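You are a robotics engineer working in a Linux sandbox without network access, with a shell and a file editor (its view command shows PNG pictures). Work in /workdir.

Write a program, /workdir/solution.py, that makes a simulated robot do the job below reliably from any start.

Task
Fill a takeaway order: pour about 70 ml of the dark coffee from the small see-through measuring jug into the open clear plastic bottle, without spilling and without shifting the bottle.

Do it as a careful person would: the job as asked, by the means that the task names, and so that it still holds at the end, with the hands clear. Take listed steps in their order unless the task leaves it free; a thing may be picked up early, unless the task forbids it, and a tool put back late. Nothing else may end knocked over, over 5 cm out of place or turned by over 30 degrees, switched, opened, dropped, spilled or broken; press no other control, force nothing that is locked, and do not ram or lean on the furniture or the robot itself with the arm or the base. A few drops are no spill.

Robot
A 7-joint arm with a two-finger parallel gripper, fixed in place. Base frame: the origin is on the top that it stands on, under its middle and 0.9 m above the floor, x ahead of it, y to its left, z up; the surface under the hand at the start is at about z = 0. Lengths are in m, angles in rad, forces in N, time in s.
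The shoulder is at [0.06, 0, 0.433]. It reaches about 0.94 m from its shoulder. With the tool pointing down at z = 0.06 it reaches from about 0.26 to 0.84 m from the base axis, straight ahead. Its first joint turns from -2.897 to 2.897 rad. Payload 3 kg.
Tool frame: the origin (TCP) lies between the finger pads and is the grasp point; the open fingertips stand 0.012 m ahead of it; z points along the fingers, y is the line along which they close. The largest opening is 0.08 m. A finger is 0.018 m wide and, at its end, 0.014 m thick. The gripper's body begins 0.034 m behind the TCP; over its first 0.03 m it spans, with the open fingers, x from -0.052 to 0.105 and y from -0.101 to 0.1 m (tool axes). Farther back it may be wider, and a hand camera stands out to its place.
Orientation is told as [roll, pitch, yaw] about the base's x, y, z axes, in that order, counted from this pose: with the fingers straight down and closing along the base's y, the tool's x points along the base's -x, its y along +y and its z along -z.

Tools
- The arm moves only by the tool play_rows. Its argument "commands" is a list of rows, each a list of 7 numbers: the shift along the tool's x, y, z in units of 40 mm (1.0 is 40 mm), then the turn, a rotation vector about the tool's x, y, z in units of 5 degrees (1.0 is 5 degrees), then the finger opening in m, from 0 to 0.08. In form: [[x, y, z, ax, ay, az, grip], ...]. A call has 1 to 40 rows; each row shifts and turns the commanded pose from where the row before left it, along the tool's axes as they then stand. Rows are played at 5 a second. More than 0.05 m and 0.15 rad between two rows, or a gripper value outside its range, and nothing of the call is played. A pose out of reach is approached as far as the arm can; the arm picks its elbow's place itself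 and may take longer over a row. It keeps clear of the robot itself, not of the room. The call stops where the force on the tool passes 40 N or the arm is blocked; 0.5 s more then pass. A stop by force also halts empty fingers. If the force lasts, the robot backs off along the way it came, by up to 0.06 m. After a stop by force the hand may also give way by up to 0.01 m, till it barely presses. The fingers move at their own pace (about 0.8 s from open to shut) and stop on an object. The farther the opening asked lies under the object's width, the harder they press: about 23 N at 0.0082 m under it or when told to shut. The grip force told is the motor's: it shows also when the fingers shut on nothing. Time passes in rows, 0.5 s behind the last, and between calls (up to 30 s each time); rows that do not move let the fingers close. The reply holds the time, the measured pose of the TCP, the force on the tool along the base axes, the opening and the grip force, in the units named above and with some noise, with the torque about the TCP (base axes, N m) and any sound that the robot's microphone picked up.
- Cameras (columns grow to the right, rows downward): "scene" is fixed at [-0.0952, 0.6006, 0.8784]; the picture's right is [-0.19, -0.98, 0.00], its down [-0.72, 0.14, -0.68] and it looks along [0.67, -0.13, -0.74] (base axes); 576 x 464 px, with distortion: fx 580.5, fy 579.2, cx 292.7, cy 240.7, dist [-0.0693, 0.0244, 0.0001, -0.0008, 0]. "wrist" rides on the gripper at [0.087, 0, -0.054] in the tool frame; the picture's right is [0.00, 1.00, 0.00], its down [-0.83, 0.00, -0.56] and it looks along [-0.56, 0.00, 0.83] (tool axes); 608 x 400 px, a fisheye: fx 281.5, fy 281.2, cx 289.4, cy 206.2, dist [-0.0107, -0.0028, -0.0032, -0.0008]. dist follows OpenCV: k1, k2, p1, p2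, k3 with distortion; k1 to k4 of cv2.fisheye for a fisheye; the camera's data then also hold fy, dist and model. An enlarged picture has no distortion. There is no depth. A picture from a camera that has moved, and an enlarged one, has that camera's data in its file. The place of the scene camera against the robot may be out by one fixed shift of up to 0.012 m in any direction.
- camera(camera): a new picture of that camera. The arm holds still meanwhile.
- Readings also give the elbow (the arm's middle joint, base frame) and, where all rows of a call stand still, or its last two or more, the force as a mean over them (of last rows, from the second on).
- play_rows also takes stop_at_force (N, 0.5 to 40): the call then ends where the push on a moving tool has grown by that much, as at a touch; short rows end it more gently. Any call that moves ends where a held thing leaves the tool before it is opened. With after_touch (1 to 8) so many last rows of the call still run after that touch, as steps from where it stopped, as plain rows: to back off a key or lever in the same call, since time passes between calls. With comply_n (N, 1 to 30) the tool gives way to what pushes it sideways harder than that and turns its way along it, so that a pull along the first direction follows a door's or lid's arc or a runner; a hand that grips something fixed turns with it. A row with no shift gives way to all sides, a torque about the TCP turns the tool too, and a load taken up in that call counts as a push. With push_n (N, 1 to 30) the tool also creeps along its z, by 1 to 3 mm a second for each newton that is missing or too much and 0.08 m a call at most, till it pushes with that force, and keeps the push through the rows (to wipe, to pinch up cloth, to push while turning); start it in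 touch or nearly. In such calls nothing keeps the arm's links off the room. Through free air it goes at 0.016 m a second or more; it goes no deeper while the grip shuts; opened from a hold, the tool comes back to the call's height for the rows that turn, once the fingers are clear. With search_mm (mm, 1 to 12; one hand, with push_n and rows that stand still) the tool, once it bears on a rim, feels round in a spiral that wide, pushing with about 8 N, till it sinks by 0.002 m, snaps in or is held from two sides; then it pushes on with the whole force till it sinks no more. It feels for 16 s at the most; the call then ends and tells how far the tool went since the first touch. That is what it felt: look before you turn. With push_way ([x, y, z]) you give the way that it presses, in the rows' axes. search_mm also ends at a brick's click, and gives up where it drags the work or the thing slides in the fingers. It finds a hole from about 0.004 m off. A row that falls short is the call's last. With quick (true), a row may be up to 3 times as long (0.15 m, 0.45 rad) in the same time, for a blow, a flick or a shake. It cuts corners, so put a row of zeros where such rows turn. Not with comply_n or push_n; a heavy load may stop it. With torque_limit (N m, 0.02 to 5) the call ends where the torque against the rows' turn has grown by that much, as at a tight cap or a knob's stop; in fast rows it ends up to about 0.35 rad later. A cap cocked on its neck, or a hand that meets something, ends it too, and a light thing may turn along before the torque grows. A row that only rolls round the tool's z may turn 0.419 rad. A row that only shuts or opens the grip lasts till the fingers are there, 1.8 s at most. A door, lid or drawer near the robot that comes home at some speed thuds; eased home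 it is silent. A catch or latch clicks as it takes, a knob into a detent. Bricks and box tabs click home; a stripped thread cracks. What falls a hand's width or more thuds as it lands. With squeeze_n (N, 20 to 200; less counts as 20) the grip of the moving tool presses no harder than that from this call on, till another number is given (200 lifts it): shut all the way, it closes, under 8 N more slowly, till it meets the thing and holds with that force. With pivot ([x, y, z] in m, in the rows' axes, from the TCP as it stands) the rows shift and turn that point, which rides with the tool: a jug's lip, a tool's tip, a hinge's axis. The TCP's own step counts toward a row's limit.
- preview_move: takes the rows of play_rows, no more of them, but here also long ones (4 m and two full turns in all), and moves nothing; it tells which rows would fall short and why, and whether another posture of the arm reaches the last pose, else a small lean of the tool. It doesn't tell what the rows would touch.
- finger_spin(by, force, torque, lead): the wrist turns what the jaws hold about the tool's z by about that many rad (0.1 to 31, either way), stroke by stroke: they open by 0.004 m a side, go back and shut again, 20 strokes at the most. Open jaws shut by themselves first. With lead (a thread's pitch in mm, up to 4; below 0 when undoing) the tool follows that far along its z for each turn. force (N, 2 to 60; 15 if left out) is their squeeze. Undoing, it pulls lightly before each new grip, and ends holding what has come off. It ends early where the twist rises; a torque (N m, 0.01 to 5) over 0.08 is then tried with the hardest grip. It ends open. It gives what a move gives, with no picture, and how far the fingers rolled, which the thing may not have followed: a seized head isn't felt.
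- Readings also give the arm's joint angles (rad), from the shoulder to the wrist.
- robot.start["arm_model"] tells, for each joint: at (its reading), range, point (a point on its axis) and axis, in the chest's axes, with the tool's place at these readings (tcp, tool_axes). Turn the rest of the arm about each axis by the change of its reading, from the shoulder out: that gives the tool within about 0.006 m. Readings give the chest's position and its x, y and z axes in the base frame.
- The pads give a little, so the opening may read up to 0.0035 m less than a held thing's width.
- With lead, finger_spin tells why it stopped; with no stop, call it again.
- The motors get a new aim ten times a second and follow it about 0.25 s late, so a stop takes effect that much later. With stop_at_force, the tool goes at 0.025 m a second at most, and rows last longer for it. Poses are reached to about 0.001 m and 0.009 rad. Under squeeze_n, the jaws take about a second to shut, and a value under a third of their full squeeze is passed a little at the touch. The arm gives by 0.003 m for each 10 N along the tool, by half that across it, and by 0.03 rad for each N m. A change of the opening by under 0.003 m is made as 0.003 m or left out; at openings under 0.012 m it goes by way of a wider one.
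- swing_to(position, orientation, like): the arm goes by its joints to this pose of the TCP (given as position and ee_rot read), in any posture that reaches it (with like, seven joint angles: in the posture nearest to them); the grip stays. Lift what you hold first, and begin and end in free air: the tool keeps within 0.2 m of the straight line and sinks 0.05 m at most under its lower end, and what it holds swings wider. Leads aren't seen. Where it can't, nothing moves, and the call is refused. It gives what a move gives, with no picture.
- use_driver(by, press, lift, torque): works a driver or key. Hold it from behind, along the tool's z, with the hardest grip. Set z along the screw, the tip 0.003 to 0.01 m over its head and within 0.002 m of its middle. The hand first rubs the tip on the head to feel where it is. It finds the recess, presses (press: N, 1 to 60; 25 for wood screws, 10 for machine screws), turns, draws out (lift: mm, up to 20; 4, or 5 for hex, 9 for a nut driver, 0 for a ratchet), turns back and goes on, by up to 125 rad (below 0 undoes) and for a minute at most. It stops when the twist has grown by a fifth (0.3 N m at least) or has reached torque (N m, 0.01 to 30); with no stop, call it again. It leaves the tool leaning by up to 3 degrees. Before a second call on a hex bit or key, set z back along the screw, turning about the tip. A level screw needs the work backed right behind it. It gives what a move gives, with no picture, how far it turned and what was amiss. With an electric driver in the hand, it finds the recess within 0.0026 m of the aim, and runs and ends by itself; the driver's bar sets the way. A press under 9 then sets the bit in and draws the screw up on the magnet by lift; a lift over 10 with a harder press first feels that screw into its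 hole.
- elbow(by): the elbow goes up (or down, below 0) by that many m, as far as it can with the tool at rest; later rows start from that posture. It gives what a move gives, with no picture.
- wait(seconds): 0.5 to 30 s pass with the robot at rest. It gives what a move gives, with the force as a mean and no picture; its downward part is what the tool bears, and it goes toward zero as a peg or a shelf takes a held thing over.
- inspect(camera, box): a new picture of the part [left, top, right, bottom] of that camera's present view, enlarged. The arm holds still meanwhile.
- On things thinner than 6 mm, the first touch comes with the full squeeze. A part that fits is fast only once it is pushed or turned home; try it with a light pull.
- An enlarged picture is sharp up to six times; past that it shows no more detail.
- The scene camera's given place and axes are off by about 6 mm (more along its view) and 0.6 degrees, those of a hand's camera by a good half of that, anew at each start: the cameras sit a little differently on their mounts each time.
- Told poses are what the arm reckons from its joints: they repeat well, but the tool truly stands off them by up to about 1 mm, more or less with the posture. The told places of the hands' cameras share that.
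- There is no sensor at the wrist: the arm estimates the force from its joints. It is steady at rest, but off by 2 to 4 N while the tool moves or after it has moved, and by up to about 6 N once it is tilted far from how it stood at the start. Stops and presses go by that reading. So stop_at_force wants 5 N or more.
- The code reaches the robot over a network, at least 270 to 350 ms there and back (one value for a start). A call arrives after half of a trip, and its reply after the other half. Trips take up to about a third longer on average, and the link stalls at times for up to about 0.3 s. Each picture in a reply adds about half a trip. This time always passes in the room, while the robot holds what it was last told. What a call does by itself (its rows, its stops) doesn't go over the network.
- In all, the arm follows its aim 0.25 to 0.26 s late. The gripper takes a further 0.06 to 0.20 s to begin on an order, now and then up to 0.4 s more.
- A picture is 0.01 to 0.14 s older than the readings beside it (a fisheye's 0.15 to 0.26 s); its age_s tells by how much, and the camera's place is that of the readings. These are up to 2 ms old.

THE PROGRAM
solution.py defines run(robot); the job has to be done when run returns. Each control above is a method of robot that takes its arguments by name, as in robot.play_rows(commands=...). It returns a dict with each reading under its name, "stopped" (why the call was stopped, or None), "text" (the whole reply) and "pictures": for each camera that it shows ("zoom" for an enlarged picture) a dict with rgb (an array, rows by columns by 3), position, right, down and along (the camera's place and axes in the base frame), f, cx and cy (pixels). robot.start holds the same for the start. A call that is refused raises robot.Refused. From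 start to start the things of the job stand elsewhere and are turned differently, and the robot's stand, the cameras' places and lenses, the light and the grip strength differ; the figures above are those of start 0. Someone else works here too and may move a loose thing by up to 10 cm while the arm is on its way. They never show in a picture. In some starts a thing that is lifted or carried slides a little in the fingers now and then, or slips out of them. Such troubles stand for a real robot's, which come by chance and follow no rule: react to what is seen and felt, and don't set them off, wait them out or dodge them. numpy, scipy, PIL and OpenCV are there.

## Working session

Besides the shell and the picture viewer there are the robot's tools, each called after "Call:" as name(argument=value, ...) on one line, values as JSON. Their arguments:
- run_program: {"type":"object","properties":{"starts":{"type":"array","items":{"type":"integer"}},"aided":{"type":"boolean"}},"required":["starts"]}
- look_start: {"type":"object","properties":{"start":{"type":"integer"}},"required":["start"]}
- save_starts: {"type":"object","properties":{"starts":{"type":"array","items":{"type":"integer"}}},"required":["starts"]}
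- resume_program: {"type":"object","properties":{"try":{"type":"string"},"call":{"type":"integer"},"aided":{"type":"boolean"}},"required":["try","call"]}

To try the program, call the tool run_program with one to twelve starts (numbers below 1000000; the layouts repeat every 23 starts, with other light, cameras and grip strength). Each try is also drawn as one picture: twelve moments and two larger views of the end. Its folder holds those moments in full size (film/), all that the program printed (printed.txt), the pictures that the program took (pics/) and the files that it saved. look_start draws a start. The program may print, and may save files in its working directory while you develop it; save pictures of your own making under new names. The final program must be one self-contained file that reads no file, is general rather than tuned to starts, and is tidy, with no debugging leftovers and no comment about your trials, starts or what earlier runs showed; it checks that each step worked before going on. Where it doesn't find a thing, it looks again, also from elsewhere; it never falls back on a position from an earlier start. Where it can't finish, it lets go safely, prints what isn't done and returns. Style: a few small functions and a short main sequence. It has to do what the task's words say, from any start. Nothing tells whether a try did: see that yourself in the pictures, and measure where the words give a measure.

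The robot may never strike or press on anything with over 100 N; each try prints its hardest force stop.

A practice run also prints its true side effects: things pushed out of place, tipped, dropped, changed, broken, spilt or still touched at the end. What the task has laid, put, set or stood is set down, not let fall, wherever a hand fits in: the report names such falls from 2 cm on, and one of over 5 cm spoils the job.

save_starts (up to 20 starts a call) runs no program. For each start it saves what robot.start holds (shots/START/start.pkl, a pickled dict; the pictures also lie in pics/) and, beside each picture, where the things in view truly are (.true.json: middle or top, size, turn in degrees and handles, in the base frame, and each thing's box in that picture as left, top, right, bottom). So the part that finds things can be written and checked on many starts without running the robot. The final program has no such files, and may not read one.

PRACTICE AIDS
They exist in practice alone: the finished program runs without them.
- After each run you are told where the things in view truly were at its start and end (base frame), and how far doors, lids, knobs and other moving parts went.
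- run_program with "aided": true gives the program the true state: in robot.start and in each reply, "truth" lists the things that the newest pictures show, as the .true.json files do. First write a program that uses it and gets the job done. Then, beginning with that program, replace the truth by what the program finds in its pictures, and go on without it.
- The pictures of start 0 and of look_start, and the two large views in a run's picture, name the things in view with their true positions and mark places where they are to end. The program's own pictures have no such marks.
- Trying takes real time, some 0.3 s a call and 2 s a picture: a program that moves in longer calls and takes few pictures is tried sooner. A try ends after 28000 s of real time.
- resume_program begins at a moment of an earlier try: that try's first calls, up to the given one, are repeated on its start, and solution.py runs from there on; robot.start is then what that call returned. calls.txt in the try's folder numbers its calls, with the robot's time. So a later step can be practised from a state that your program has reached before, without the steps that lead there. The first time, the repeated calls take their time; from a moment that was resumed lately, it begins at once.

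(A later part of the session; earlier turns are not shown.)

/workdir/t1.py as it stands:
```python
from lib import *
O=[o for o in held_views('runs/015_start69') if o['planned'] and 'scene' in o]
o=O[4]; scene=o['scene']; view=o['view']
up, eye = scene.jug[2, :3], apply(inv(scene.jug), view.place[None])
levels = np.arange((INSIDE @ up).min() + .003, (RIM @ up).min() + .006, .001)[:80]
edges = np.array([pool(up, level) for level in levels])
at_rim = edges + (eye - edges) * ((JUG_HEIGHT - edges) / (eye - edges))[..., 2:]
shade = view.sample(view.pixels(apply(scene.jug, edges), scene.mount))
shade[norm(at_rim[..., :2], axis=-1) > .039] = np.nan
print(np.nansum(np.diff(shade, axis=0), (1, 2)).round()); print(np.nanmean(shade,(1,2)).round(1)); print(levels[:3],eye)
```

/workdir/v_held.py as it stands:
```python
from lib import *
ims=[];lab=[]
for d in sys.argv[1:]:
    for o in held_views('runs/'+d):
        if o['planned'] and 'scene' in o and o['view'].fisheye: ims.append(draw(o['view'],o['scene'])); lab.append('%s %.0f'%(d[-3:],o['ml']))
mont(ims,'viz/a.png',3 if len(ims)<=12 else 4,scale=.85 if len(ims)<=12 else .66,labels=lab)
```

Call:
run_program(starts=[71,73,74,76,77,78,79,80], aided=true)

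```text
start 71: the program ran to its end; ended at 89 s after 51 calls; force stops 0; side effects: none; picture: runs/016_start71/film.png
truly, at the start (base frame, m): measuring jug middle [0.295, 0.52, 0.061], turned 3.0 degrees; takeaway bottle middle [0.226, 0.766, 0.084], turned -88.0 degrees; waffle iron lid middle [0.361, 0.182, 0.227], turned to -0.0 degrees (shut 0.0, open 86.0); waffle heat dial middle [0.182, 0.281, 0.064], turned to 0.0 degrees (shut 0.0, open 210.0); steel dish middle [0.552, 0.202, 0.3], turned -90.0 degrees; butter lump middle [0.547, 0.179, 0.31], turned -90.0 degrees; pastry brush middle [0.587, 0.243, 0.319], turned 12.0 degrees; waffle iron middle [0.392, 0.182, 0.14], turned -90.0 degrees
truly, at the end (base frame, m): measuring jug middle [0.296, 0.52, 0.061], turned 3.0 degrees; takeaway bottle middle [0.226, 0.766, 0.084], turned -88.0 degrees; waffle iron lid middle [0.361, 0.182, 0.227], turned to -0.0 degrees (shut 0.0, open 86.0); pastry brush middle [0.587, 0.243, 0.319], turned 12.0 degrees; steel dish middle [0.552, 0.202, 0.3], turned -90.0 degrees; butter lump middle [0.547, 0.179, 0.31], turned -90.0 degrees
truly, parts that move: waffle iron lid turns from 0 (shut) to 86 (open) degrees: -0 at the start, -0 to -0 on the way, -0 at the end; waffle heat dial turns from 0 (shut) to 210 (open) degrees: 0 at the start, 0 to 0 on the way, 0 at the end; blender hood turns from 0 (shut) to 98 (open) degrees: -0 at the start, -0 to -0 on the way, -0 at the end; blender speed dial turns from 0 (shut) to 120 (open) degrees: 0 at the start, 0 to 0 on the way, 0 at the end; frothing disc turns from 0 (shut) to 360 (open) degrees: 0 at the start, 0 to 0 on the way, 0 at the end; drive coupling turns from 0 (shut) to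 360 (open) degrees: 0 at the start, 0 to 0 on the way, 0 at the end
survey t36 ml104 q[0.61 0.47 0.72 0.55 0.47 0.95 0.85 0.72] dJ[ 1. -0.  0.] tilt0.0/0
grip [  0. -45.] score 0.018 [ 1.26  0.77 -0.55  1.44  0.83  1.74  0.49]
dq [-0.04 -0.02  0.06  0.   -0.03 -0.02  0.01] True 
closed t57 ml102 q[0.68 0.62 0.96] dJ[-0. -0.  0.] tilt0.0/0 slip[ 0.4 -0.1 -0.5][-0.1 -0.1 -0.3]
c0 t59 ml102 q[0.71 0.96] dJ[-1. -0. -1.] tilt0.4/0 slip[ 0.2 -0.2 -0.7][ 0.2 -0.1 -0.3]
c1 t63 ml100 q[0.65 0.96] dJ[-0.  0. -0.] tilt19.1/19 slip[ 0.1 -0.5 -0. ][-0.1 -0.3 -0.3]
c2 t67 ml97 q[0.67 0.96] dJ[-0. -0. -0.] tilt36.4/36 slip[ 0.6 -0.1  0.7][-0.   0.2 -0.3]
dq [-0.01 -0.01  0.05  0.   -0.05 -0.01  0.01] w 0.0099
back t74 ml100 q[0.71 0.96] dJ[-0.  1.  0.] tilt0.6/0 slip[ 0.1 -0.7 -0.8][ 0.2 -0.1 -0.4]

start 73: the program ran to its end; ended at 91 s after 51 calls; force stops 0; side effects: none; picture: runs/016_start73/film.png
truly, at the start (base frame, m): measuring jug middle [0.189, 0.581, 0.061], turned 133.0 degrees; takeaway bottle middle [0.443, 0.538, 0.084], turned 73.0 degrees; waffle iron lid middle [0.361, 0.182, 0.227], turned to -0.0 degrees (shut 0.0, open 86.0); waffle heat dial middle [0.182, 0.281, 0.064], turned to 0.0 degrees (shut 0.0, open 210.0)
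truly, at the end (base frame, m): measuring jug middle [0.188, 0.581, 0.061], turned 135.0 degrees; takeaway bottle middle [0.443, 0.538, 0.084], turned 73.0 degrees; waffle iron lid middle [0.361, 0.182, 0.227], turned to -0.0 degrees (shut 0.0, open 86.0)
truly, parts that move: waffle iron lid turns from 0 (shut) to 86 (open) degrees: -0 at the start, -0 to -0 on the way, -0 at the end; waffle heat dial turns from 0 (shut) to 210 (open) degrees: 0 at the start, 0 to 0 on the way, 0 at the end; blender speed dial turns from 0 (shut) to 120 (open) degrees: 0 at the start, 0 to 0 on the way, 0 at the end; drive coupling turns from 0 (shut) to 360 (open) degrees: 0 at the start, 0 to 0 on the way, 0 at the end; blender hood turns from 0 (shut) to 98 (open) degrees: -0 at the start, -0 to -0 on the way, -0 at the end; pulse key slides from 0 (shut) to 2 (open) mm: -0 at the start, -0 to -0 on the way, -0 at the end
survey t37 ml125 q[0.64 0.5  0.69 0.61 0.48 0.95 0.81 0.75] dJ[-0. -2.  0.] tilt0.0/0
grip [  0. -45.] score 0.027 [ 1.7   0.79 -0.12  1.17 -0.43  1.78 -0.71]
dq [-0.02 -0.01  0.03  0.01 -0.01  0.    0.01] True 
closed t59 ml124 q[0.72 0.54 0.96] dJ[-0. -1. -0.] tilt0.0/0 slip[-1.2 -2.6 -0.3][0.1 0.1 2. ]
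c0 t62 ml123 q[0.7  0.96] dJ[-0. -0. -0.] tilt0.4/0 slip[-1.8 -2.1 -0.4][ 0.1 -0.3  2.1]
c1 t65 ml126 q[0.66 0.96] dJ[ 0.  0. -0.] tilt7.3/8 slip[-1.4 -1.9 -0.9][-0.1 -0.2  2.1]
c2 t69 ml125 q[0.66 0.96] dJ[-0. -1. -1.] tilt10.5/10 slip[-1.5 -2.3 -0.6][-0.4  0.1  1.9]
dq [-0.02  0.02  0.02 -0.04  0.    0.03  0.01] w 0.0097
back t75 ml124 q[0.7  0.96] dJ[ 0. -1. -1.] tilt0.7/0 slip[-1.3 -1.9 -1. ][-0.3 -0.3  2. ]

start 74: the program ran to its end; ended at 100 s after 53 calls; force stops 0; side effects: none; picture: runs/016_start74/film.png
truly, at the start (base frame, m): measuring jug middle [0.472, 0.464, 0.061], turned 70.0 degrees; takeaway bottle middle [0.186, 0.7, 0.084], turned 22.0 degrees; butter lump middle [0.547, 0.179, 0.31], turned -90.0 degrees; steel dish middle [0.552, 0.202, 0.3], turned -90.0 degrees; pastry brush middle [0.587, 0.243, 0.319], turned 12.0 degrees; waffle iron lid middle [0.361, 0.182, 0.227], turned to -0.0 degrees (shut 0.0, open 86.0); waffle iron middle [0.392, 0.182, 0.14], turned -90.0 degrees
truly, at the end (base frame, m): measuring jug middle [0.472, 0.468, 0.061], turned 70.0 degrees; takeaway bottle middle [0.186, 0.7, 0.084], turned 22.0 degrees; pastry brush middle [0.587, 0.243, 0.319], turned 12.0 degrees; butter lump middle [0.547, 0.179, 0.31], turned -90.0 degrees; steel dish middle [0.552, 0.202, 0.3], turned -90.0 degrees; waffle iron lid middle [0.361, 0.182, 0.227], turned to -0.0 degrees (shut 0.0, open 86.0); waffle iron middle [0.392, 0.182, 0.14], turned -90.0 degrees
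truly, parts that move: waffle iron lid turns from 0 (shut) to 86 (open) degrees: -0 at the start, -0 to -0 on the way, -0 at the end; waffle heat dial turns from 0 (shut) to 210 (open) degrees: 0 at the start, 0 to 0 on the way, 0 at the end; blender speed dial turns from 0 (shut) to 120 (open) degrees: 0 at the start, 0 to 0 on the way, 0 at the end; drive coupling turns from 0 (shut) to 360 (open) degrees: 0 at the start, 0 to 0 on the way, 0 at the end; blender hood turns from 0 (shut) to 98 (open) degrees: -0 at the start, -0 to -0 on the way, -0 at the end; pulse key slides from 0 (shut) to 2 (open) mm: -0 at the start, -0 to -0 on the way, -0 at the end; frothing disc turns from 0 (shut) to 360 (open) degrees: 0 at the start, 0 to 0 on the way, 0 at the end
survey t42 ml123 q[0.59 0.4  0.66 0.53 0.41 0.95 0.82 0.72] dJ[ 1. -1.  0.] tilt0.0/0
grip [  0. -20.] score 0.023 [ 1.12  0.76 -0.32  1.17  0.09  1.56 -0.4 ]
dq [-0.03 -0.01  0.04  0.   -0.03 -0.    0.01] True 
closed t63 ml121 q[0.7  0.5  0.96] dJ[ 0. -2. -0.] tilt0.0/0 slip[ 0.3 -0.7 -0.3][-0.2  0.3  1. ]
c0 t66 ml122 q[0.73 0.96] dJ[ 1. -1. -0.] tilt0.4/0 slip[-0.2 -0.6 -0.7][-0.   0.3  1. ]
c1 t70 ml123 q[0.67 0.96] dJ[ 0. -1. -1.] tilt18.3/18 slip[-0.1 -0.7 -1.2][-0.2  0.1  1. ]
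c2 t75 ml122 q[0.67 0.96] dJ[-0. -1. -1.] tilt18.2/18 slip[-0.3 -0.8 -0.5][-0.1  0.3  1. ]
dq [-0.01 -0.02  0.02  0.03 -0.02 -0.02  0.02] w 0.0097
back t83 ml122 q[0.73 0.96] dJ[ 0. -1. -1.] tilt0.4/0 slip[-0.5 -1.  -0.9][0.  0.1 1. ]

start 76: the program ran to its end; ended at 92 s after 51 calls; force stops 0; side effects: none; picture: runs/016_start76/film.png
truly, at the start (base frame, m): measuring jug middle [0.612, 0.212, 0.061], turned 175.0 degrees; takeaway bottle middle [0.728, 0.443, 0.084], turned 143.0 degrees; butter lump middle [0.584, -0.189, 0.31], turned -135.0 degrees; pastry brush middle [0.658, -0.172, 0.319], turned -33.0 degrees; steel dish middle [0.604, -0.177, 0.3], turned -135.0 degrees; waffle iron lid middle [0.455, -0.056, 0.227], turned to -0.0 degrees (shut 0.0, open 86.0); waffle iron middle [0.476, -0.077, 0.14], turned -135.0 degrees
truly, at the end (base frame, m): measuring jug middle [0.619, 0.209, 0.061], turned 180.0 degrees; takeaway bottle middle [0.728, 0.443, 0.084], turned 143.0 degrees; waffle iron lid middle [0.455, -0.056, 0.227], turned to -0.0 degrees (shut 0.0, open 86.0); pastry brush middle [0.658, -0.172, 0.319], turned -33.0 degrees; butter lump middle [0.584, -0.189, 0.31], turned -135.0 degrees; steel dish middle [0.604, -0.177, 0.3], turned -135.0 degrees
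truly, parts that move: waffle iron lid turns from 0 (shut) to 86 (open) degrees: -0 at the start, -0 to -0 on the way, -0 at the end; waffle heat dial turns from 0 (shut) to 210 (open) degrees: 0 at the start, 0 to 0 on the way, 0 at the end; blender speed dial turns from 0 (shut) to 120 (open) degrees: 0 at the start, 0 to 0 on the way, 0 at the end
survey t36 ml101 q[0.57 0.46 0.67 0.53 0.39 0.95 0.84 0.68] dJ[ 1.  1. -0.] tilt0.0/0
grip [-52. -65.] score 0.000 [ 1.1   0.45 -0.33  2.09 -1.03  1.24 -0.68]
dq [-0.03 -0.    0.03 -0.   -0.01  0.01  0.01] True 
closed t56 ml103 q[0.59 0.53 0.79] dJ[ 1. -4. -1.] tilt0.0/2 slip[ 0.1 -2.9 -0.2][ 0.3 -0.   0.8]
c0 t60 ml112 q[0.7  0.77] dJ[-2. -3.  1.] tilt2.6/2 slip[-2.  -3.2  2.8][2.7 1.1 0.6]
c1 t64 ml107 q[0.63 0.76] dJ[ 1. -3.  2.] tilt23.0/21 slip[-2.1 -3.1  2.5][3.1 0.8 0.6]
c2 t68 ml103 q[0.61 0.77] dJ[ 4. -3.  1.] tilt26.9/26 slip[-0.7 -3.9  0.6][ 2.7 -0.2  0.7]
dq [ 0.02  0.01 -0.    0.   -0.1   0.04  0.1 ] w 0.0094
back t75 ml112 q[0.7  0.77] dJ[-1. -3.  1.] tilt0.5/1 slip[-1.8 -3.   1.6][3.  0.4 0.6]

start 77: the program ran to its end; ended at 91 s after 50 calls; force stops 0; side effects: none; picture: runs/016_start77/film.png
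truly, at the start (base frame, m): measuring jug middle [0.339, 0.524, 0.061], turned -166.0 degrees; takeaway bottle middle [0.146, 0.63, 0.084], turned -32.0 degrees
truly, at the end (base frame, m): measuring jug middle [0.339, 0.523, 0.061], turned -165.0 degrees; takeaway bottle middle [0.146, 0.63, 0.084], turned -32.0 degrees; waffle iron lid middle [0.361, 0.182, 0.227], turned to -0.0 degrees (shut 0.0, open 86.0); pastry brush middle [0.587, 0.243, 0.319], turned 12.0 degrees; steel dish middle [0.552, 0.202, 0.3], turned -90.0 degrees; butter lump middle [0.547, 0.179, 0.31], turned -90.0 degrees
truly, parts that move: waffle iron lid turns from 0 (shut) to 86 (open) degrees: -0 at the start, -0 to -0 on the way, -0 at the end; waffle heat dial turns from 0 (shut) to 210 (open) degrees: 0 at the start, 0 to 0 on the way, 0 at the end
survey t36 ml126 q[0.59 0.51 0.66 0.57 0.48 0.95 0.79 0.76] dJ[ 2. -0.  0.] tilt0.0/0
grip [  0. -55.] score 0.023 [ 1.95  0.21 -0.6   2.36 -1.46  0.73 -0.77]
dq [-0.07 -0.01  0.07  0.   -0.01  0.01 -0.  ] True 
closed t57 ml123 q[0.71 0.5  0.83] dJ[-0. -3.  0.] tilt0.0/0 slip[-1.4 -0.9  0.2][0.  0.3 0.6]
c0 t60 ml124 q[0.7  0.82] dJ[-1. -2. -0.] tilt0.6/0 slip[-1.8 -1.3 -0.3][0.4 0.3 0.5]
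c1 t65 ml125 q[0.64 0.86] dJ[-1. -2.  1.] tilt25.2/24 slip[-1.7 -1.3  1.5][0.5 1.2 0.5]
c2 t68 ml126 q[0.68 0.85] dJ[-0. -1.  1.] tilt19.7/19 slip[-1.6 -1.1  1. ][0.5 1.1 0.5]
dq [-0.01  0.01  0.01 -0.02 -0.02  0.03  0.02] w 0.0098
back t75 ml120 q[0.59 0.75] dJ[-2. -2. -1.] tilt1.1/3 slip[-3.3 -2.  -3.2][0.7 1.9 0.4]

start 78: the program ran to its end; ended at 101 s after 55 calls; force stops 0; side effects: none; picture: runs/016_start78/film.png
truly, at the start (base frame, m): measuring jug middle [0.222, 0.597, 0.061], turned -18.0 degrees; takeaway bottle middle [0.417, 0.635, 0.084], turned -136.0 degrees; butter lump middle [0.547, 0.129, 0.31], turned -90.0 degrees; pastry brush middle [0.587, 0.193, 0.319], turned 12.0 degrees; steel dish middle [0.552, 0.152, 0.3], turned -90.0 degrees; waffle iron lid middle [0.361, 0.132, 0.227], turned to -0.0 degrees (shut 0.0, open 86.0); waffle iron middle [0.392, 0.132, 0.14], turned -90.0 degrees
truly, at the end (base frame, m): measuring jug middle [0.221, 0.598, 0.061], turned -19.0 degrees; takeaway bottle middle [0.417, 0.635, 0.084], turned -136.0 degrees
truly, parts that move: waffle iron lid turns from 0 (shut) to 86 (open) degrees: -0 at the start, -0 to -0 on the way, -0 at the end; blender hood turns from 0 (shut) to 98 (open) degrees: -0 at the start, -0 to -0 on the way, -0 at the end; blender speed dial turns from 0 (shut) to 120 (open) degrees: 0 at the start, 0 to 0 on the way, 0 at the end; waffle heat dial turns from 0 (shut) to 210 (open) degrees: 0 at the start, 0 to 0 on the way, 0 at the end; frothing disc turns from 0 (shut) to 360 (open) degrees: 0 at the start, 0 to 0 on the way, 0 at the end; pulse key slides from 0 (shut) to 2 (open) mm: -0 at the start, -0 to -0 on the way, -0 at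 the end
survey t46 ml107 q[0.64 0.62 0.69 0.57 0.41 0.95 0.81 0.75] dJ[-2.  1. -0.] tilt0.0/0
grip [  0. -20.] score 0.022 [ 1.72  0.43 -0.68  1.85  0.69  1.12  1.04]
dq [-0.05 -0.01  0.06  0.   -0.03 -0.01  0.02] True 
closed t66 ml106 q[0.63 0.43 0.96] dJ[-1. -0.  0.] tilt0.0/0 slip[0.3 1.3 0.4][ 0.2  0.1 -1.2]
c0 t69 ml106 q[0.6  0.96] dJ[-1.  0. -1.] tilt0.3/0 slip[ 0.1  1.1 -0.6][ 0.3 -0.4 -1.2]
c1 t74 ml106 q[0.79 0.96] dJ[-0. -1. -0.] tilt23.8/24 slip[ 0.5  1.4 -0.3][ 0.3  0.2 -1.2]
c2 t78 ml107 q[0.72 0.96] dJ[-1. -1. -0.] tilt17.0/17 slip[0.4 1.5 0.1][ 0.4 -0.1 -1.2]
dq [-0.01 -0.01  0.02 -0.   -0.01 -0.   -0.02] w 0.0097
back t86 ml107 q[0.6  0.96] dJ[-1. -0. -1.] tilt0.2/1 slip[ 0.   1.3 -0. ][ 0.3 -0.2 -1.2]

start 79: the program ran to its end; ended at 100 s after 53 calls; force stops 0; side effects: none; picture: runs/016_start79/film.png
truly, at the start (base frame, m): measuring jug middle [0.399, 0.466, 0.061], turned -177.0 degrees; takeaway bottle middle [0.143, 0.691, 0.084], turned 136.0 degrees; waffle iron lid middle [0.361, 0.232, 0.227], turned to -0.0 degrees (shut 0.0, open 86.0); butter lump middle [0.547, 0.229, 0.31], turned -90.0 degrees; steel dish middle [0.552, 0.252, 0.3], turned -90.0 degrees; pastry brush middle [0.587, 0.293, 0.319], turned 12.0 degrees; waffle iron middle [0.392, 0.232, 0.14], turned -90.0 degrees; waffle heat dial middle [0.182, 0.331, 0.064], turned to 0.0 degrees (shut 0.0, open 210.0); tongs middle [0.296, 0.02, 0.015], turned 0.0 degrees
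truly, at the end (base frame, m): measuring jug middle [0.398, 0.47, 0.061], turned 180.0 degrees; takeaway bottle middle [0.143, 0.691, 0.084], turned 136.0 degrees; pastry brush middle [0.587, 0.293, 0.319], turned 12.0 degrees; waffle iron lid middle [0.361, 0.232, 0.227], turned to -0.0 degrees (shut 0.0, open 86.0); butter lump middle [0.547, 0.229, 0.31], turned -90.0 degrees; steel dish middle [0.552, 0.252, 0.3], turned -90.0 degrees; waffle iron middle [0.392, 0.232, 0.14], turned -90.0 degrees
truly, parts that move: waffle iron lid turns from 0 (shut) to 86 (open) degrees: -0 at the start, -0 to -0 on the way, -0 at the end; waffle heat dial turns from 0 (shut) to 210 (open) degrees: 0 at the start, 0 to 0 on the way, 0 at the end
survey t42 ml129 q[0.65 0.52 0.69 0.62 0.45 0.96 0.82 0.72] dJ[-0.  0. -0.] tilt0.0/0
grip [-52. -50.] score 0.004 [ 1.53  0.62 -0.27  1.84 -0.59  1.28 -0.67]
dq [ 0.03  0.   -0.04  0.    0.02 -0.01 -0.01] True 
closed t62 ml136 q[0.78 0.48 0.89] dJ[-0. -2. -1.] tilt0.0/2 slip[-0.5 -1.6  0.4][ 0.1 -0.1  0.7]
c0 t65 ml139 q[0.8  0.84] dJ[-1. -1. -1.] tilt2.1/2 slip[-0.4 -1.8  1.3][2.  0.8 0.7]
c1 t70 ml131 q[0.66 0.85] dJ[ 1. -1. -2.] tilt14.8/13 slip[ 0.5 -2.3  0.1][2.  0.2 0.8]
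c2 t75 ml132 q[0.71 0.87] dJ[ 2. -1. -1.] tilt19.9/19 slip[ 0.5 -4.1 -0.5][4.  1.5 0.6]
dq [-0.01  0.01  0.03 -0.   -0.03  0.04  0.03] w 0.0097
back t84 ml134 q[0.73 0.83] dJ[ 0. -2. -2.] tilt3.1/3 slip[ 0.3 -5.1 -1.9][6.8 3.4 0.4]

start 80: the program ran to its end; ended at 91 s after 49 calls; force stops 0; side effects: none; picture: runs/016_start80/film.png
truly, at the start (base frame, m): measuring jug middle [0.479, 0.47, 0.061], turned 18.0 degrees; takeaway bottle middle [0.183, 0.649, 0.084], turned 133.0 degrees
truly, at the end (base frame, m): measuring jug middle [0.478, 0.471, 0.061], turned 17.0 degrees; takeaway bottle middle [0.183, 0.649, 0.084], turned 133.0 degrees; pastry brush middle [0.587, 0.193, 0.319], turned 12.0 degrees; steel dish middle [0.552, 0.152, 0.3], turned -90.0 degrees; butter lump middle [0.547, 0.129, 0.31], turned -90.0 degrees; waffle iron lid middle [0.361, 0.132, 0.227], turned to -0.0 degrees (shut 0.0, open 86.0)
truly, parts that move: waffle iron lid turns from 0 (shut) to 86 (open) degrees: -0 at the start, -0 to -0 on the way, -0 at the end; waffle heat dial turns from 0 (shut) to 210 (open) degrees: 0 at the start, 0 to 0 on the way, 0 at the end; blender speed dial turns from 0 (shut) to 120 (open) degrees: 0 at the start, 0 to 0 on the way, 0 at the end; blender hood turns from 0 (shut) to 98 (open) degrees: -0 at the start, -0 to -0 on the way, -0 at the end; frothing disc turns from 0 (shut) to 360 (open) degrees: 0 at the start, 0 to 0 on the way, 0 at the end; drive coupling turns from 0 (shut) to 360 (open) degrees: 0 at the start, 0 to 0 on the way, 0 at the end; pulse key slides from 0 (shut) to 2 (open) mm: -0 at the start, -0 to -0 on the way, -0 at the end
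survey t37 ml117 q[0.59 0.34 0.66 0.66 0.4  0.95 0.82 0.71] dJ[0. 1. 0.] tilt0.0/0
grip [0. 0.] score 0.008 [ 1.48  0.64 -0.84  1.63  0.52  1.11  0.18]
dq [-0.04 -0.02  0.06 -0.   -0.04 -0.01  0.02] True 
closed t58 ml117 q[0.7  0.5  0.96] dJ[ 0.  1. -0.] tilt0.0/0 slip[-0.  -0.2 -0.7][-0.3  0.1  0.3]
c0 t60 ml117 q[0.74 0.96] dJ[-0.  1. -1.] tilt0.2/0 slip[-0.3  0.  -1.4][-0.3 -0.1  0.4]
c1 t65 ml116 q[0.72 0.95] dJ[-0.  0.  0.] tilt15.2/15 slip[ 0.2  0.3 -0.7][-0.4  0.2  0.4]
c2 t68 ml116 q[0.71 0.96] dJ[-0. -0.  0.] tilt6.0/6 slip[-0.2  0.3 -0.7][-0.3  0.2  0.4]
dq [-0.    0.    0.   -0.01 -0.02  0.01  0.02] w 0.0096
back t76 ml117 q[0.74 0.96] dJ[-0.  1. -1.] tilt0.3/0 slip[-0.4 -0.2 -0.9][-0.1  0.5  0.3]
```

```bash
cd /workdir; python3 t1.py | head -4; python3 v_held.py 016_start77 016_start79
```

```text
[  3.  -3.   7.  43.  64. 100. 116.  -1.  -1.  -2.  -1.  -2.  -2.  -2.  -2.  -2.  -1.  -2.  -2.  -2.  -2.  -1.  -1.  -1.  -2.  -2.  -2.  -1.  -1.
  -1.  -0.   0.   1.   2.   2.   5.  16.  46.  84.  90.  60.  25.   9.   4.   1.   0.  -0.  -1.  -1.  -1.  -0.  -1.  -1.  -1.  -1.  -0.  -0.  -0.
  -0.  -0.  -0.  -0.  -0.  -0.  -0.  -0.  -0.  -0.  -0.  -0.  -0.  -0.  -1.  -1.  -1.  -0.  -0.  -0.  -0.]
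[2.5 2.6 2.5 2.6 2.7 2.9 3.1 3.3 2.8 2.7 2.7 2.7 2.7 2.7 2.7 2.7 2.7 2.7 2.7 2.7 2.7 2.7 2.7 2.7 2.7 2.7 2.7 2.7 2.7 2.7 2.7 2.7 2.7 2.7 2.7 2.7 2.8
```

View /workdir/viz/a.png

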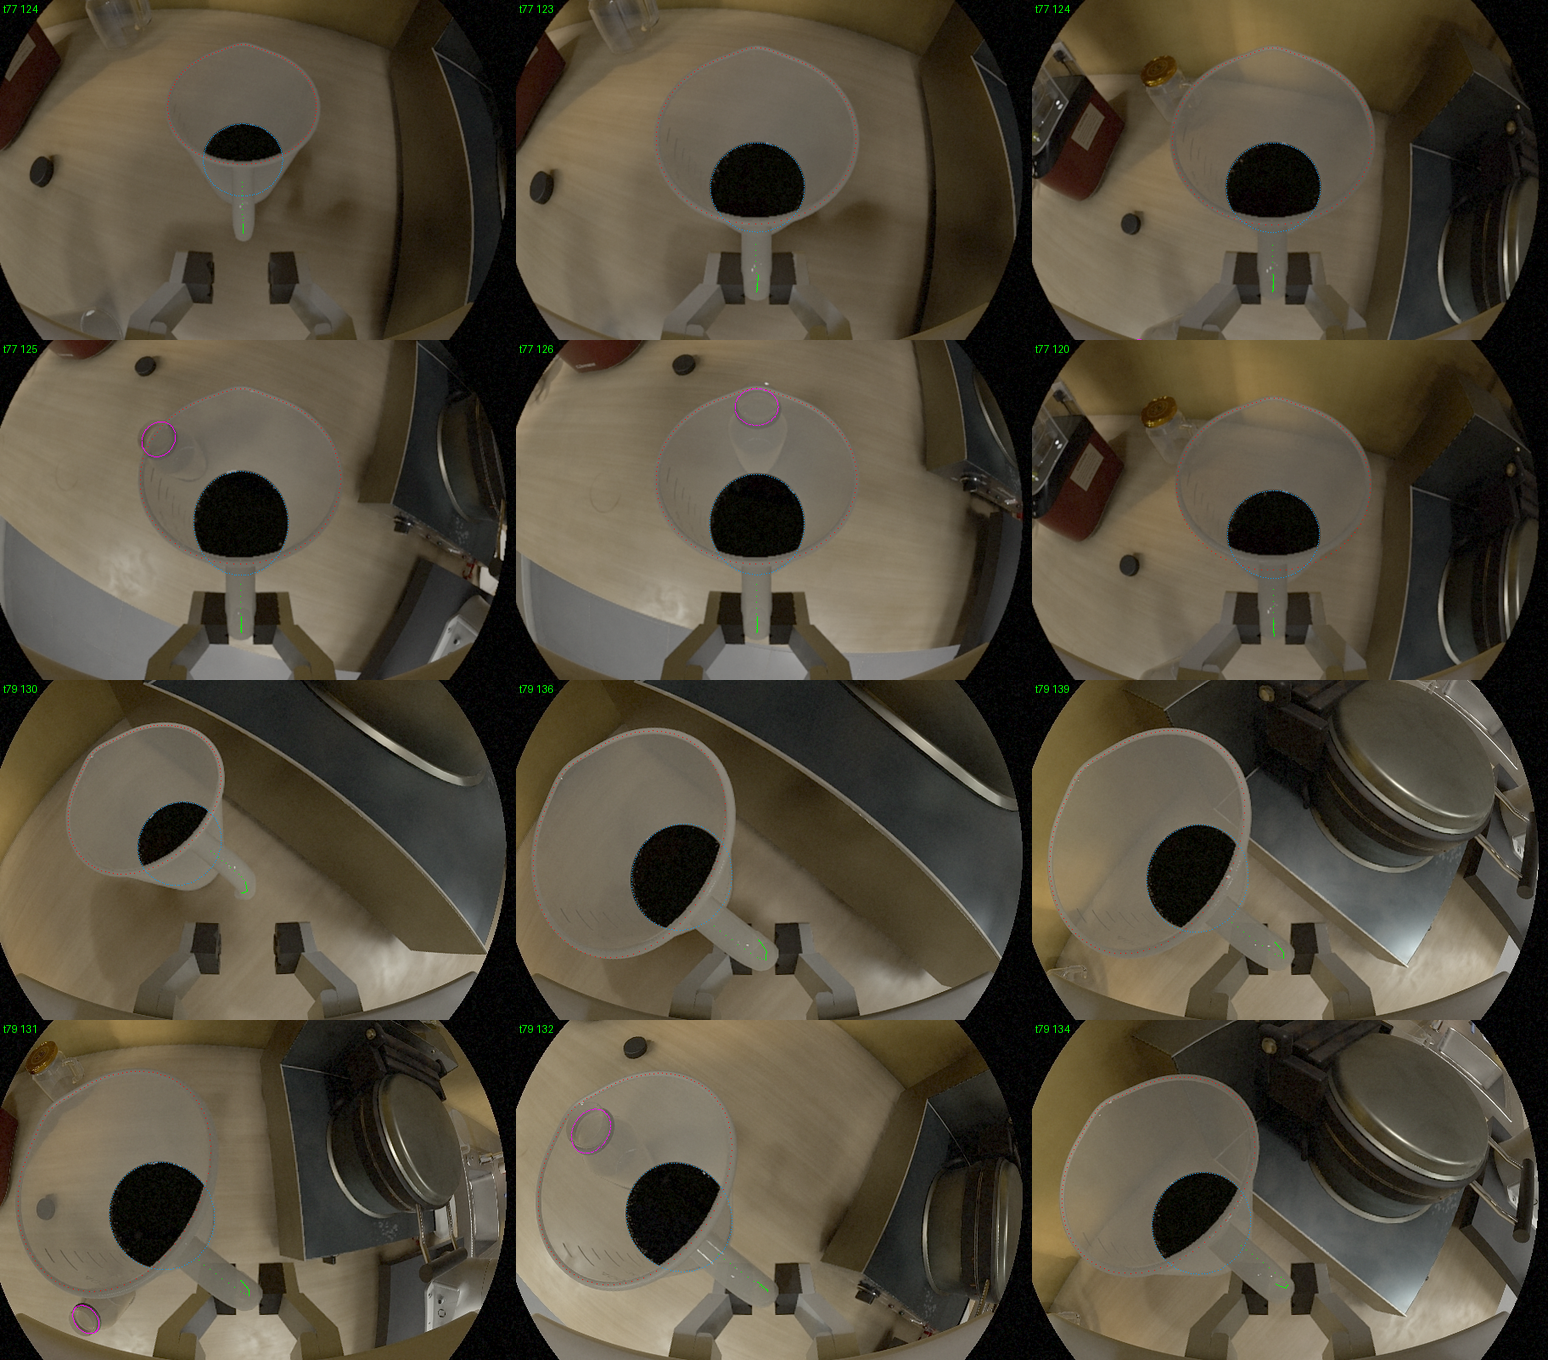

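```bash
cd /workdir && ls && ls src runs && cat src/a_base.py src/b_see.py
```

```text
F.pkl
R.pkl
R2.pkl
S.pkl
VV.pkl
X.pkl
core.py
data.py
data2.py
det.py
det2.py
dev.py
devlib.py
exp.py
find.py
fit.py
geo.py
jugm.py
kin.py
lay.py
lib.py
meas.py
mont.py
pics
plan0.py
plan1.py
room.py
rs.py
rs2.py
rs3.py
runs
shape0.npy
shape0.py
shots
solution.py
src
start0
summ.py
t1.py
t_held.py
t_plan.py
t_see.py
tp.py
tp2.py
tp3.py
tp4.py
tp5.py
trueroom.py
v_held.py
vis.py
viz
x1.py
x_log.py
runs:
003_start1
003_start14
004_start13
005_start13
006_start0
006_start10
006_start5
006_start7
007_start0
007_start1
007_start10
007_start11
007_start2
007_start3
007_start4
007_start5
007_start6
007_start7
007_start8
007_start9
008_start10
008_start13
008_start14
008_start15
008_start16
008_start17
008_start18
008_start19
008_start20
008_start21
008_start22
008_start35
009_start10
010_start13
011_start13
012_start46
012_start52
012_start53
012_start66
012_start68
013_start47
013_start48
013_start49
013_start50
013_start51
013_start54
013_start55
013_start56
013_start57
014_start58
014_start59
014_start60
014_start61
014_start62
014_start63
014_start64
014_start65
014_start67
015_start69
015_start70
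016_start71
016_start73
016_start74
016_start76
016_start77
016_start78
016_start79
016_start80

src:
a_base.py
b_see.py
c_room.py
d_plan.py
e_arm.py
f_job.py
"""Pour about 70 ml of coffee from the measuring jug into the bottle, and put the jug back.

Poses are 4 x 4 frames. A key is the short form (x, y, z, yaw, tilt) of a pose, whose yaw
may run past a full turn. The jug's frame stands under its middle, with x towards the spout.
"""
from contextlib import suppress
from dataclasses import dataclass, replace

import cv2
import numpy as np
from numpy.linalg import inv, norm
from scipy import ndimage as ndi
from scipy.optimize import least_squares
from scipy.spatial.transform import Rotation
from scipy.stats import qmc

DEG = np.pi / 180
UP = np.array([0, 0, 1.])
SHOULDER = np.array([.06, 0, 0])


class Trouble(Exception):
    """A step did not work out."""


# ---------------------------------------------------------------- frames

def turn(vector):
    vector = np.asarray(vector, float)
    return Rotation.from_rotvec(vector.reshape(-1, 3)).as_matrix().reshape(*vector.shape, 3)


def rotvec(R):
    return Rotation.from_matrix(R.reshape(-1, 3, 3)).as_rotvec().reshape(R.shape[:-1])


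def frame(place=(0, 0, 0), R=np.eye(3)):
    T = np.zeros(np.broadcast_shapes(np.shape(place)[:-1], R.shape[:-2]) + (4, 4))
    T[..., :3, :3], T[..., :3, 3], T[..., 3, 3] = R, place, 1
    return T


def pose(key):
    key = np.asarray(key, float)
    return frame(key[..., :3], turn(key[..., 3:4] * UP) @ turn(key[..., 4:] * [0, 1, 0]))


def keys(*parts):
    return np.stack(np.broadcast_arrays(*parts), -1).astype(float)


def between(stops, counts):
    """Keys on straight lines through the stops, with so many steps from each to the next."""
    stops = np.broadcast_arrays(*stops)
    return np.concatenate([np.linspace(a, b, n + 1)[1:] for a, b, n in zip(stops, stops[1:], counts)])


def apply(T, points):
    return points @ T[..., :3, :3].swapaxes(-1, -2) + T[..., None, :3, 3]


def wrap(angle):
    return (angle + np.pi) % (2 * np.pi) - np.pi


def outward(angle):
    return keys(np.cos(angle), np.sin(angle), 0)


def bearing(place):
    return np.arctan2(place[1], place[0] - SHOULDER[0])


DOWN = np.diag([1., -1, -1, 1])      # turns a key's frame into that of a tool pointing down
LEVEL = np.diag([-1., 1, -1])        # the tool's axes when ee_rot reads zero

# ---------------------------------------------------------------- shapes of the things

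AROUND = np.arange(-180, 180, 3) * DEG
JUG_HEIGHT, BOTTLE_HEIGHT = .1212, .168


def circle(radius, z):
    return np.reshape(radius, (-1, 1)) * outward(AROUND) + z * UP


def jug_wall(angle, z):
    """Points of the jug's inner wall, which bulges into the spout."""
    spout = .0045 * np.exp(-(angle / .236) ** 2) * np.clip((z - .095) / .026, 0, 1) ** 2
    radius = .0318 + .08 * z + spout
    return keys(radius * np.cos(angle), radius * np.sin(angle), z)


RIM = jug_wall(AROUND, JUG_HEIGHT) + circle(.0013, 0)
LIP = RIM[RIM[:, 0].argmax()]
HANDLE = between([(-.047, 0, .113), (-.058, 0, .113), (-.065, 0, .110), (-.0685, 0, .103),
                  (-.0695, 0, .075), (-.068, 0, .06), (-.0645, 0, .04)], [5, 3, 3, 12, 7, 9])
NECK = circle(.0183, .152)           # the ring below the bottle's mouth
PINCH = np.array([-.066, 0, .105])   # the handle's upper bend

_box = qmc.Halton(3, scramble=False).random(60000) * [.1, .1, .119] - [.05, .05, -.002]
INSIDE = _box[norm(_box[:, :2], axis=1) < norm(jug_wall(np.arctan2(_box[:, 1], _box[:, 0]), _box[:, 2])[:, :2], axis=1)]
ML_PER_POINT = 1190 / 60000


def pool(up, level):
    """Outline of the coffee's surface in the jug's frame, where up is against gravity."""
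    z = np.linspace(.002, JUG_HEIGHT, 40)
    heights = np.maximum.accumulate(jug_wall(AROUND[:, None], z) @ up, axis=1)
    edge = jug_wall(AROUND, np.array([np.interp(level, height, z) for height in heights]))
    deepest = jug_wall(np.arctan2(-up[1], -up[0]), z[0])
    share = (level - deepest @ up) / np.maximum((edge - deepest) @ up, 1e-9)
    return deepest + (edge - deepest) * np.minimum(share, 1)[:, None]


# ---------------------------------------------------------------- seeing

class View:
    """A picture of the hand's camera as log brightness, without the fingers and the dark corners."""

    def __init__(self, picture, tool):
        self.picture, self.tool, self.place = picture, tool, np.array(picture["position"])
        self.axes = Rotation.from_matrix([picture["right"], picture["down"], picture["along"]]).as_matrix()
        self.fisheye = picture.get("model") == "fisheye"
        self.image = np.log(self.blurred(.8 if self.fisheye else 1.2) + 12)
        if self.fisheye:
            row, column = np.indices(self.image.shape[:2])
            side = abs(column - picture["cx"])
            hand = row > np.where((side > 55) & (side < 200), 283, 345)
            self.image[hand | (np.hypot(side, row - picture["cy"]) > 295)] = np.nan

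    def blurred(self, sigma):
        return cv2.GaussianBlur(self.picture["rgb"].astype(np.float32), (0, 0), sigma)

    def pixels(self, points, mount=np.zeros(6)):
        """Where points show; mount is the camera's shift and turn on the hand."""
        picture, R = self.picture, self.tool[:3, :3]
        ray = (points - self.place - R @ mount[:3]) @ (self.axes @ turn(-R @ mount[3:])).T
        side = norm(ray[..., :2], axis=-1) + 1e-9
        angle = np.minimum(np.arctan2(side, ray[..., 2]), 1.4)
        far = angle * np.polyval([*picture["dist"][::-1], 1], angle ** 2) if self.fisheye else np.tan(angle)
        focal = [picture["f"], picture.get("fy", picture["f"])]
        return ray[..., :2] * (far / side)[..., None] * focal + [picture["cx"], picture["cy"]]

    def sample(self, pixels, image=None):
        grid = pixels.reshape(-1, pixels.shape[-2], 2).astype(np.float32)
        values = cv2.remap(self.image if image is None else image, grid, None, cv2.INTER_LINEAR, borderValue=[np.nan] * 4)
        return values.reshape(*pixels.shape[:-1], -1)


FINE = .0025
COUNTER = np.dstack(np.meshgrid(*[np.arange(-.4, 1.05, FINE)] * 2, [0], indexing="ij"))


def cues(view):
    """How much each place on the counter looks like the jug's top and foot, and the bottle's neck and body."""
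    def layer(z, weights):
        return view.sample(view.pixels(COUNTER + z * UP)) @ np.float32(weights)

    def ring(image, radius):
        shifts = radius / FINE * outward(np.arange(16) * np.pi / 8)
        return np.array([cv2.warpAffine(image, np.float32([[1, 0, a], [0, 1, b]]), image.shape, borderValue=np.nan)
                         for a, b, _ in shifts])

    def milky(z, inner, outer, full):
        blue = layer(z, [-1, 0, 1])
        return np.clip((ring(blue, inner) - ring(blue, outer)) / full, -1, 1).mean(0)

    grey = layer(NECK[0, 2], [1 / 3] * 3)
    neck = np.clip((np.minimum(ring(grey, .0123), ring(grey, .0243)) - ring(grey, .0183)) / .1, -.3, 1).mean(0)
    body = (milky(.04, .022, .038, .06) + milky(.1, .022, .038, .06)) / 2
    maps = np.stack([milky(JUG_HEIGHT, .04, .05, .05), milky(.03, .028, .046, .08), neck, body])
    return np.where(np.isnan(maps), maps, ndi.maximum_filter(np.nan_to_num(maps, nan=-9), (1, 2, 2)))


def likeliest(all_cues):
    """The places most like jug and bottle, and how much so."""
    mean = np.maximum(np.nansum(all_cues, 0) / np.maximum(np.isfinite(all_cues).sum(0), 2.5), 0)
    maps = np.sqrt(mean[::2] * mean[1::2]).reshape(2, -1)
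    return COUNTER.reshape(-1, 3)[maps.argmax(1)], maps.max(1)


@dataclass
class Scene:
    jug: np.ndarray                  # pose
    bottle: np.ndarray               # place
    mount: np.ndarray                # how the hand's camera sits off its told place
    level: float = 0                 # the coffee's surface over the jug's origin

    @property
    def ml(self):
        return ML_PER_POINT * np.sum(INSIDE @ self.jug[2, :3] < self.level)

    def outline(self, part):
        """The middle line of a part, and half its width."""
        if part == "neck":
            return NECK + self.bottle, .0016
        if part == "coffee":
            return apply(self.jug, pool(self.jug[2, :3], self.level)), 0
        return (apply(self.jug, RIM), .0011) if part == "rim" else (apply(self.jug, HANDLE), .0047)


def edge_strength(scene, view, part, offsets):
    """How well each point of a part, moved across its line by each offset, lies between two edges."""
    points, half = scene.outline(part)
    pixels = view.pixels(points, scene.mount)
    across = np.gradient(pixels, axis=0)[:, None, ::-1] * [1, -1]
    across /= norm(across, axis=-1, keepdims=True) + 1e-9
    scale = view.picture["f"] / norm(points - view.place, axis=1)[:, None]
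    strength = 1
    for side in (half, -half):
        at = pixels[:, None] + ((offsets + side) * scale)[..., None] * across
        step = np.nan_to_num(view.sample(at + across) - view.sample(at - across))
        step = norm(ndi.uniform_filter1d(step, 7, axis=0, mode="nearest"), axis=-1)
        strength = strength * np.sqrt((step + .005) / (step + .08))
    return pixels, across[:, 0], scale, strength * np.isfinite(view.sample(pixels)[:, :1])


def trace(scene, view, part, reach):
    """The pixels where a part really runs, within reach, with their weighted normals and mean strength."""
    step = .0002
    offsets = np.arange(-reach - .002, reach + .002, step)
    pixels, across, scale, strength = edge_strength(scene, view, part, offsets)
    each = np.arange(len(pixels))
    shifts = np.mgrid[-1:1:31j, -1:1:31j].reshape(2, -1).T
    tried = reach * shifts[norm(shifts, axis=1) <= 1] @ across.T
    rough = tried[strength[each, np.rint((tried - offsets[0]) / step).astype(int)].sum(1).argmax()]
    peak = np.where(abs(offsets - rough[:, None]) < .0012, strength, 0).argmax(1).clip(1, len(offsets) - 2)
    left, top, right = (strength[each, peak + k] for k in (-1, 0, 1))
    exact = offsets[peak] + step * np.clip((left - right) / (2 * (left - 2 * top + right) - 1e-9), -1, 1)
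    return pixels + exact[:, None] * scale * across, across / scale * np.sqrt(top)[:, None], top.sum() / max(np.sum(top > 0), 30)


def refit(scene, sights, reaches, jug=(0,) * 6, level=0, bottle=0, mount=0, about=np.eye(4)):
    """The scene moved onto the edges of the (view, part) sights, and each sight's edge strength.

    The named arguments tell how far each quantity may be off; jug shifts and turns in the frame about.
    """
    spread = np.r_[jug, level, bottle, bottle, mount * np.repeat([.003, .005], 3)]
    basis = np.diag(spread)[spread > 0]

    def moved(free):
        by = free @ basis
        return Scene(scene.jug @ about @ frame(by[:3], turn(by[3:6])) @ inv(about),
                     scene.bottle + [*by[7:9], 0], scene.mount + by[9:], scene.level + by[6])

    def misfit(free):
        now = moved(free)
        miss = np.concatenate([((view.pixels(now.outline(part)[0], now.mount) - pixels) * normals).sum(1)
                               for (view, part), (pixels, normals, _) in zip(sights, traces)]) / .0004
        return np.r_[miss / (1 + miss ** 2) ** .25, free]

    free = np.zeros(len(basis))
    for reach in reaches:
        traces = [trace(moved(free), view, part, reach) for view, part in sights]
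        free = least_squares(misfit, free, max_nfev=15).x
    return moved(free), np.array([strength for _, _, strength in traces])


def with_level(scene, view):
    """The scene with the coffee's level where the wall, seen through the jug's opening, turns from dark to light."""
    up, eye = scene.jug[2, :3], apply(inv(scene.jug), view.place[None])
    levels = np.arange((INSIDE @ up).min() + .003, (RIM @ up).min() + .006, .001)[:80]
    edges = np.array([pool(up, level) for level in levels])
    at_rim = edges + (eye - edges) * ((JUG_HEIGHT - edges) / (eye - edges))[..., 2:]
    shade = view.sample(view.pixels(apply(scene.jug, edges), scene.mount))
    shade[norm(at_rim[..., :2], axis=-1) > .039] = np.nan
    return replace(scene, level=levels[np.nansum(np.diff(shade, axis=0), (1, 2)).argmax()] + .0005)


def measure(jug, bottle, jug_views, bottle_views):
    """The exact scene, from rough places and enlarged views of each."""
    necks = [(view, "neck") for view in bottle_views]
    scene, _ = refit(Scene(frame(jug), bottle, np.zeros(6)), [(view, "rim") for view in jug_views] + necks,
                     (.014, .003), jug=(.02, .02, 0, 0, 0, 0), bottle=.02, mount=1)
    turned = [replace(scene, jug=scene.jug @ frame(R=turn(yaw * UP))) for yaw in np.arange(0, 360, 1.5) * DEG]
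    scene = max(turned, key=lambda one: sum(
        edge_strength(one, view, "handle", np.array([-.0007, 0, .0007]))[3].mean(0).max() for view in jug_views))
    sights = [(view, part) for view in jug_views for part in ("rim", "handle", "coffee")] + necks
    return refit(with_level(scene, jug_views[-1]), sights, (.002, .001),
                 jug=(.02, .02, 0, 0, 0, .1), level=.01, bottle=.02, mount=.5)
```

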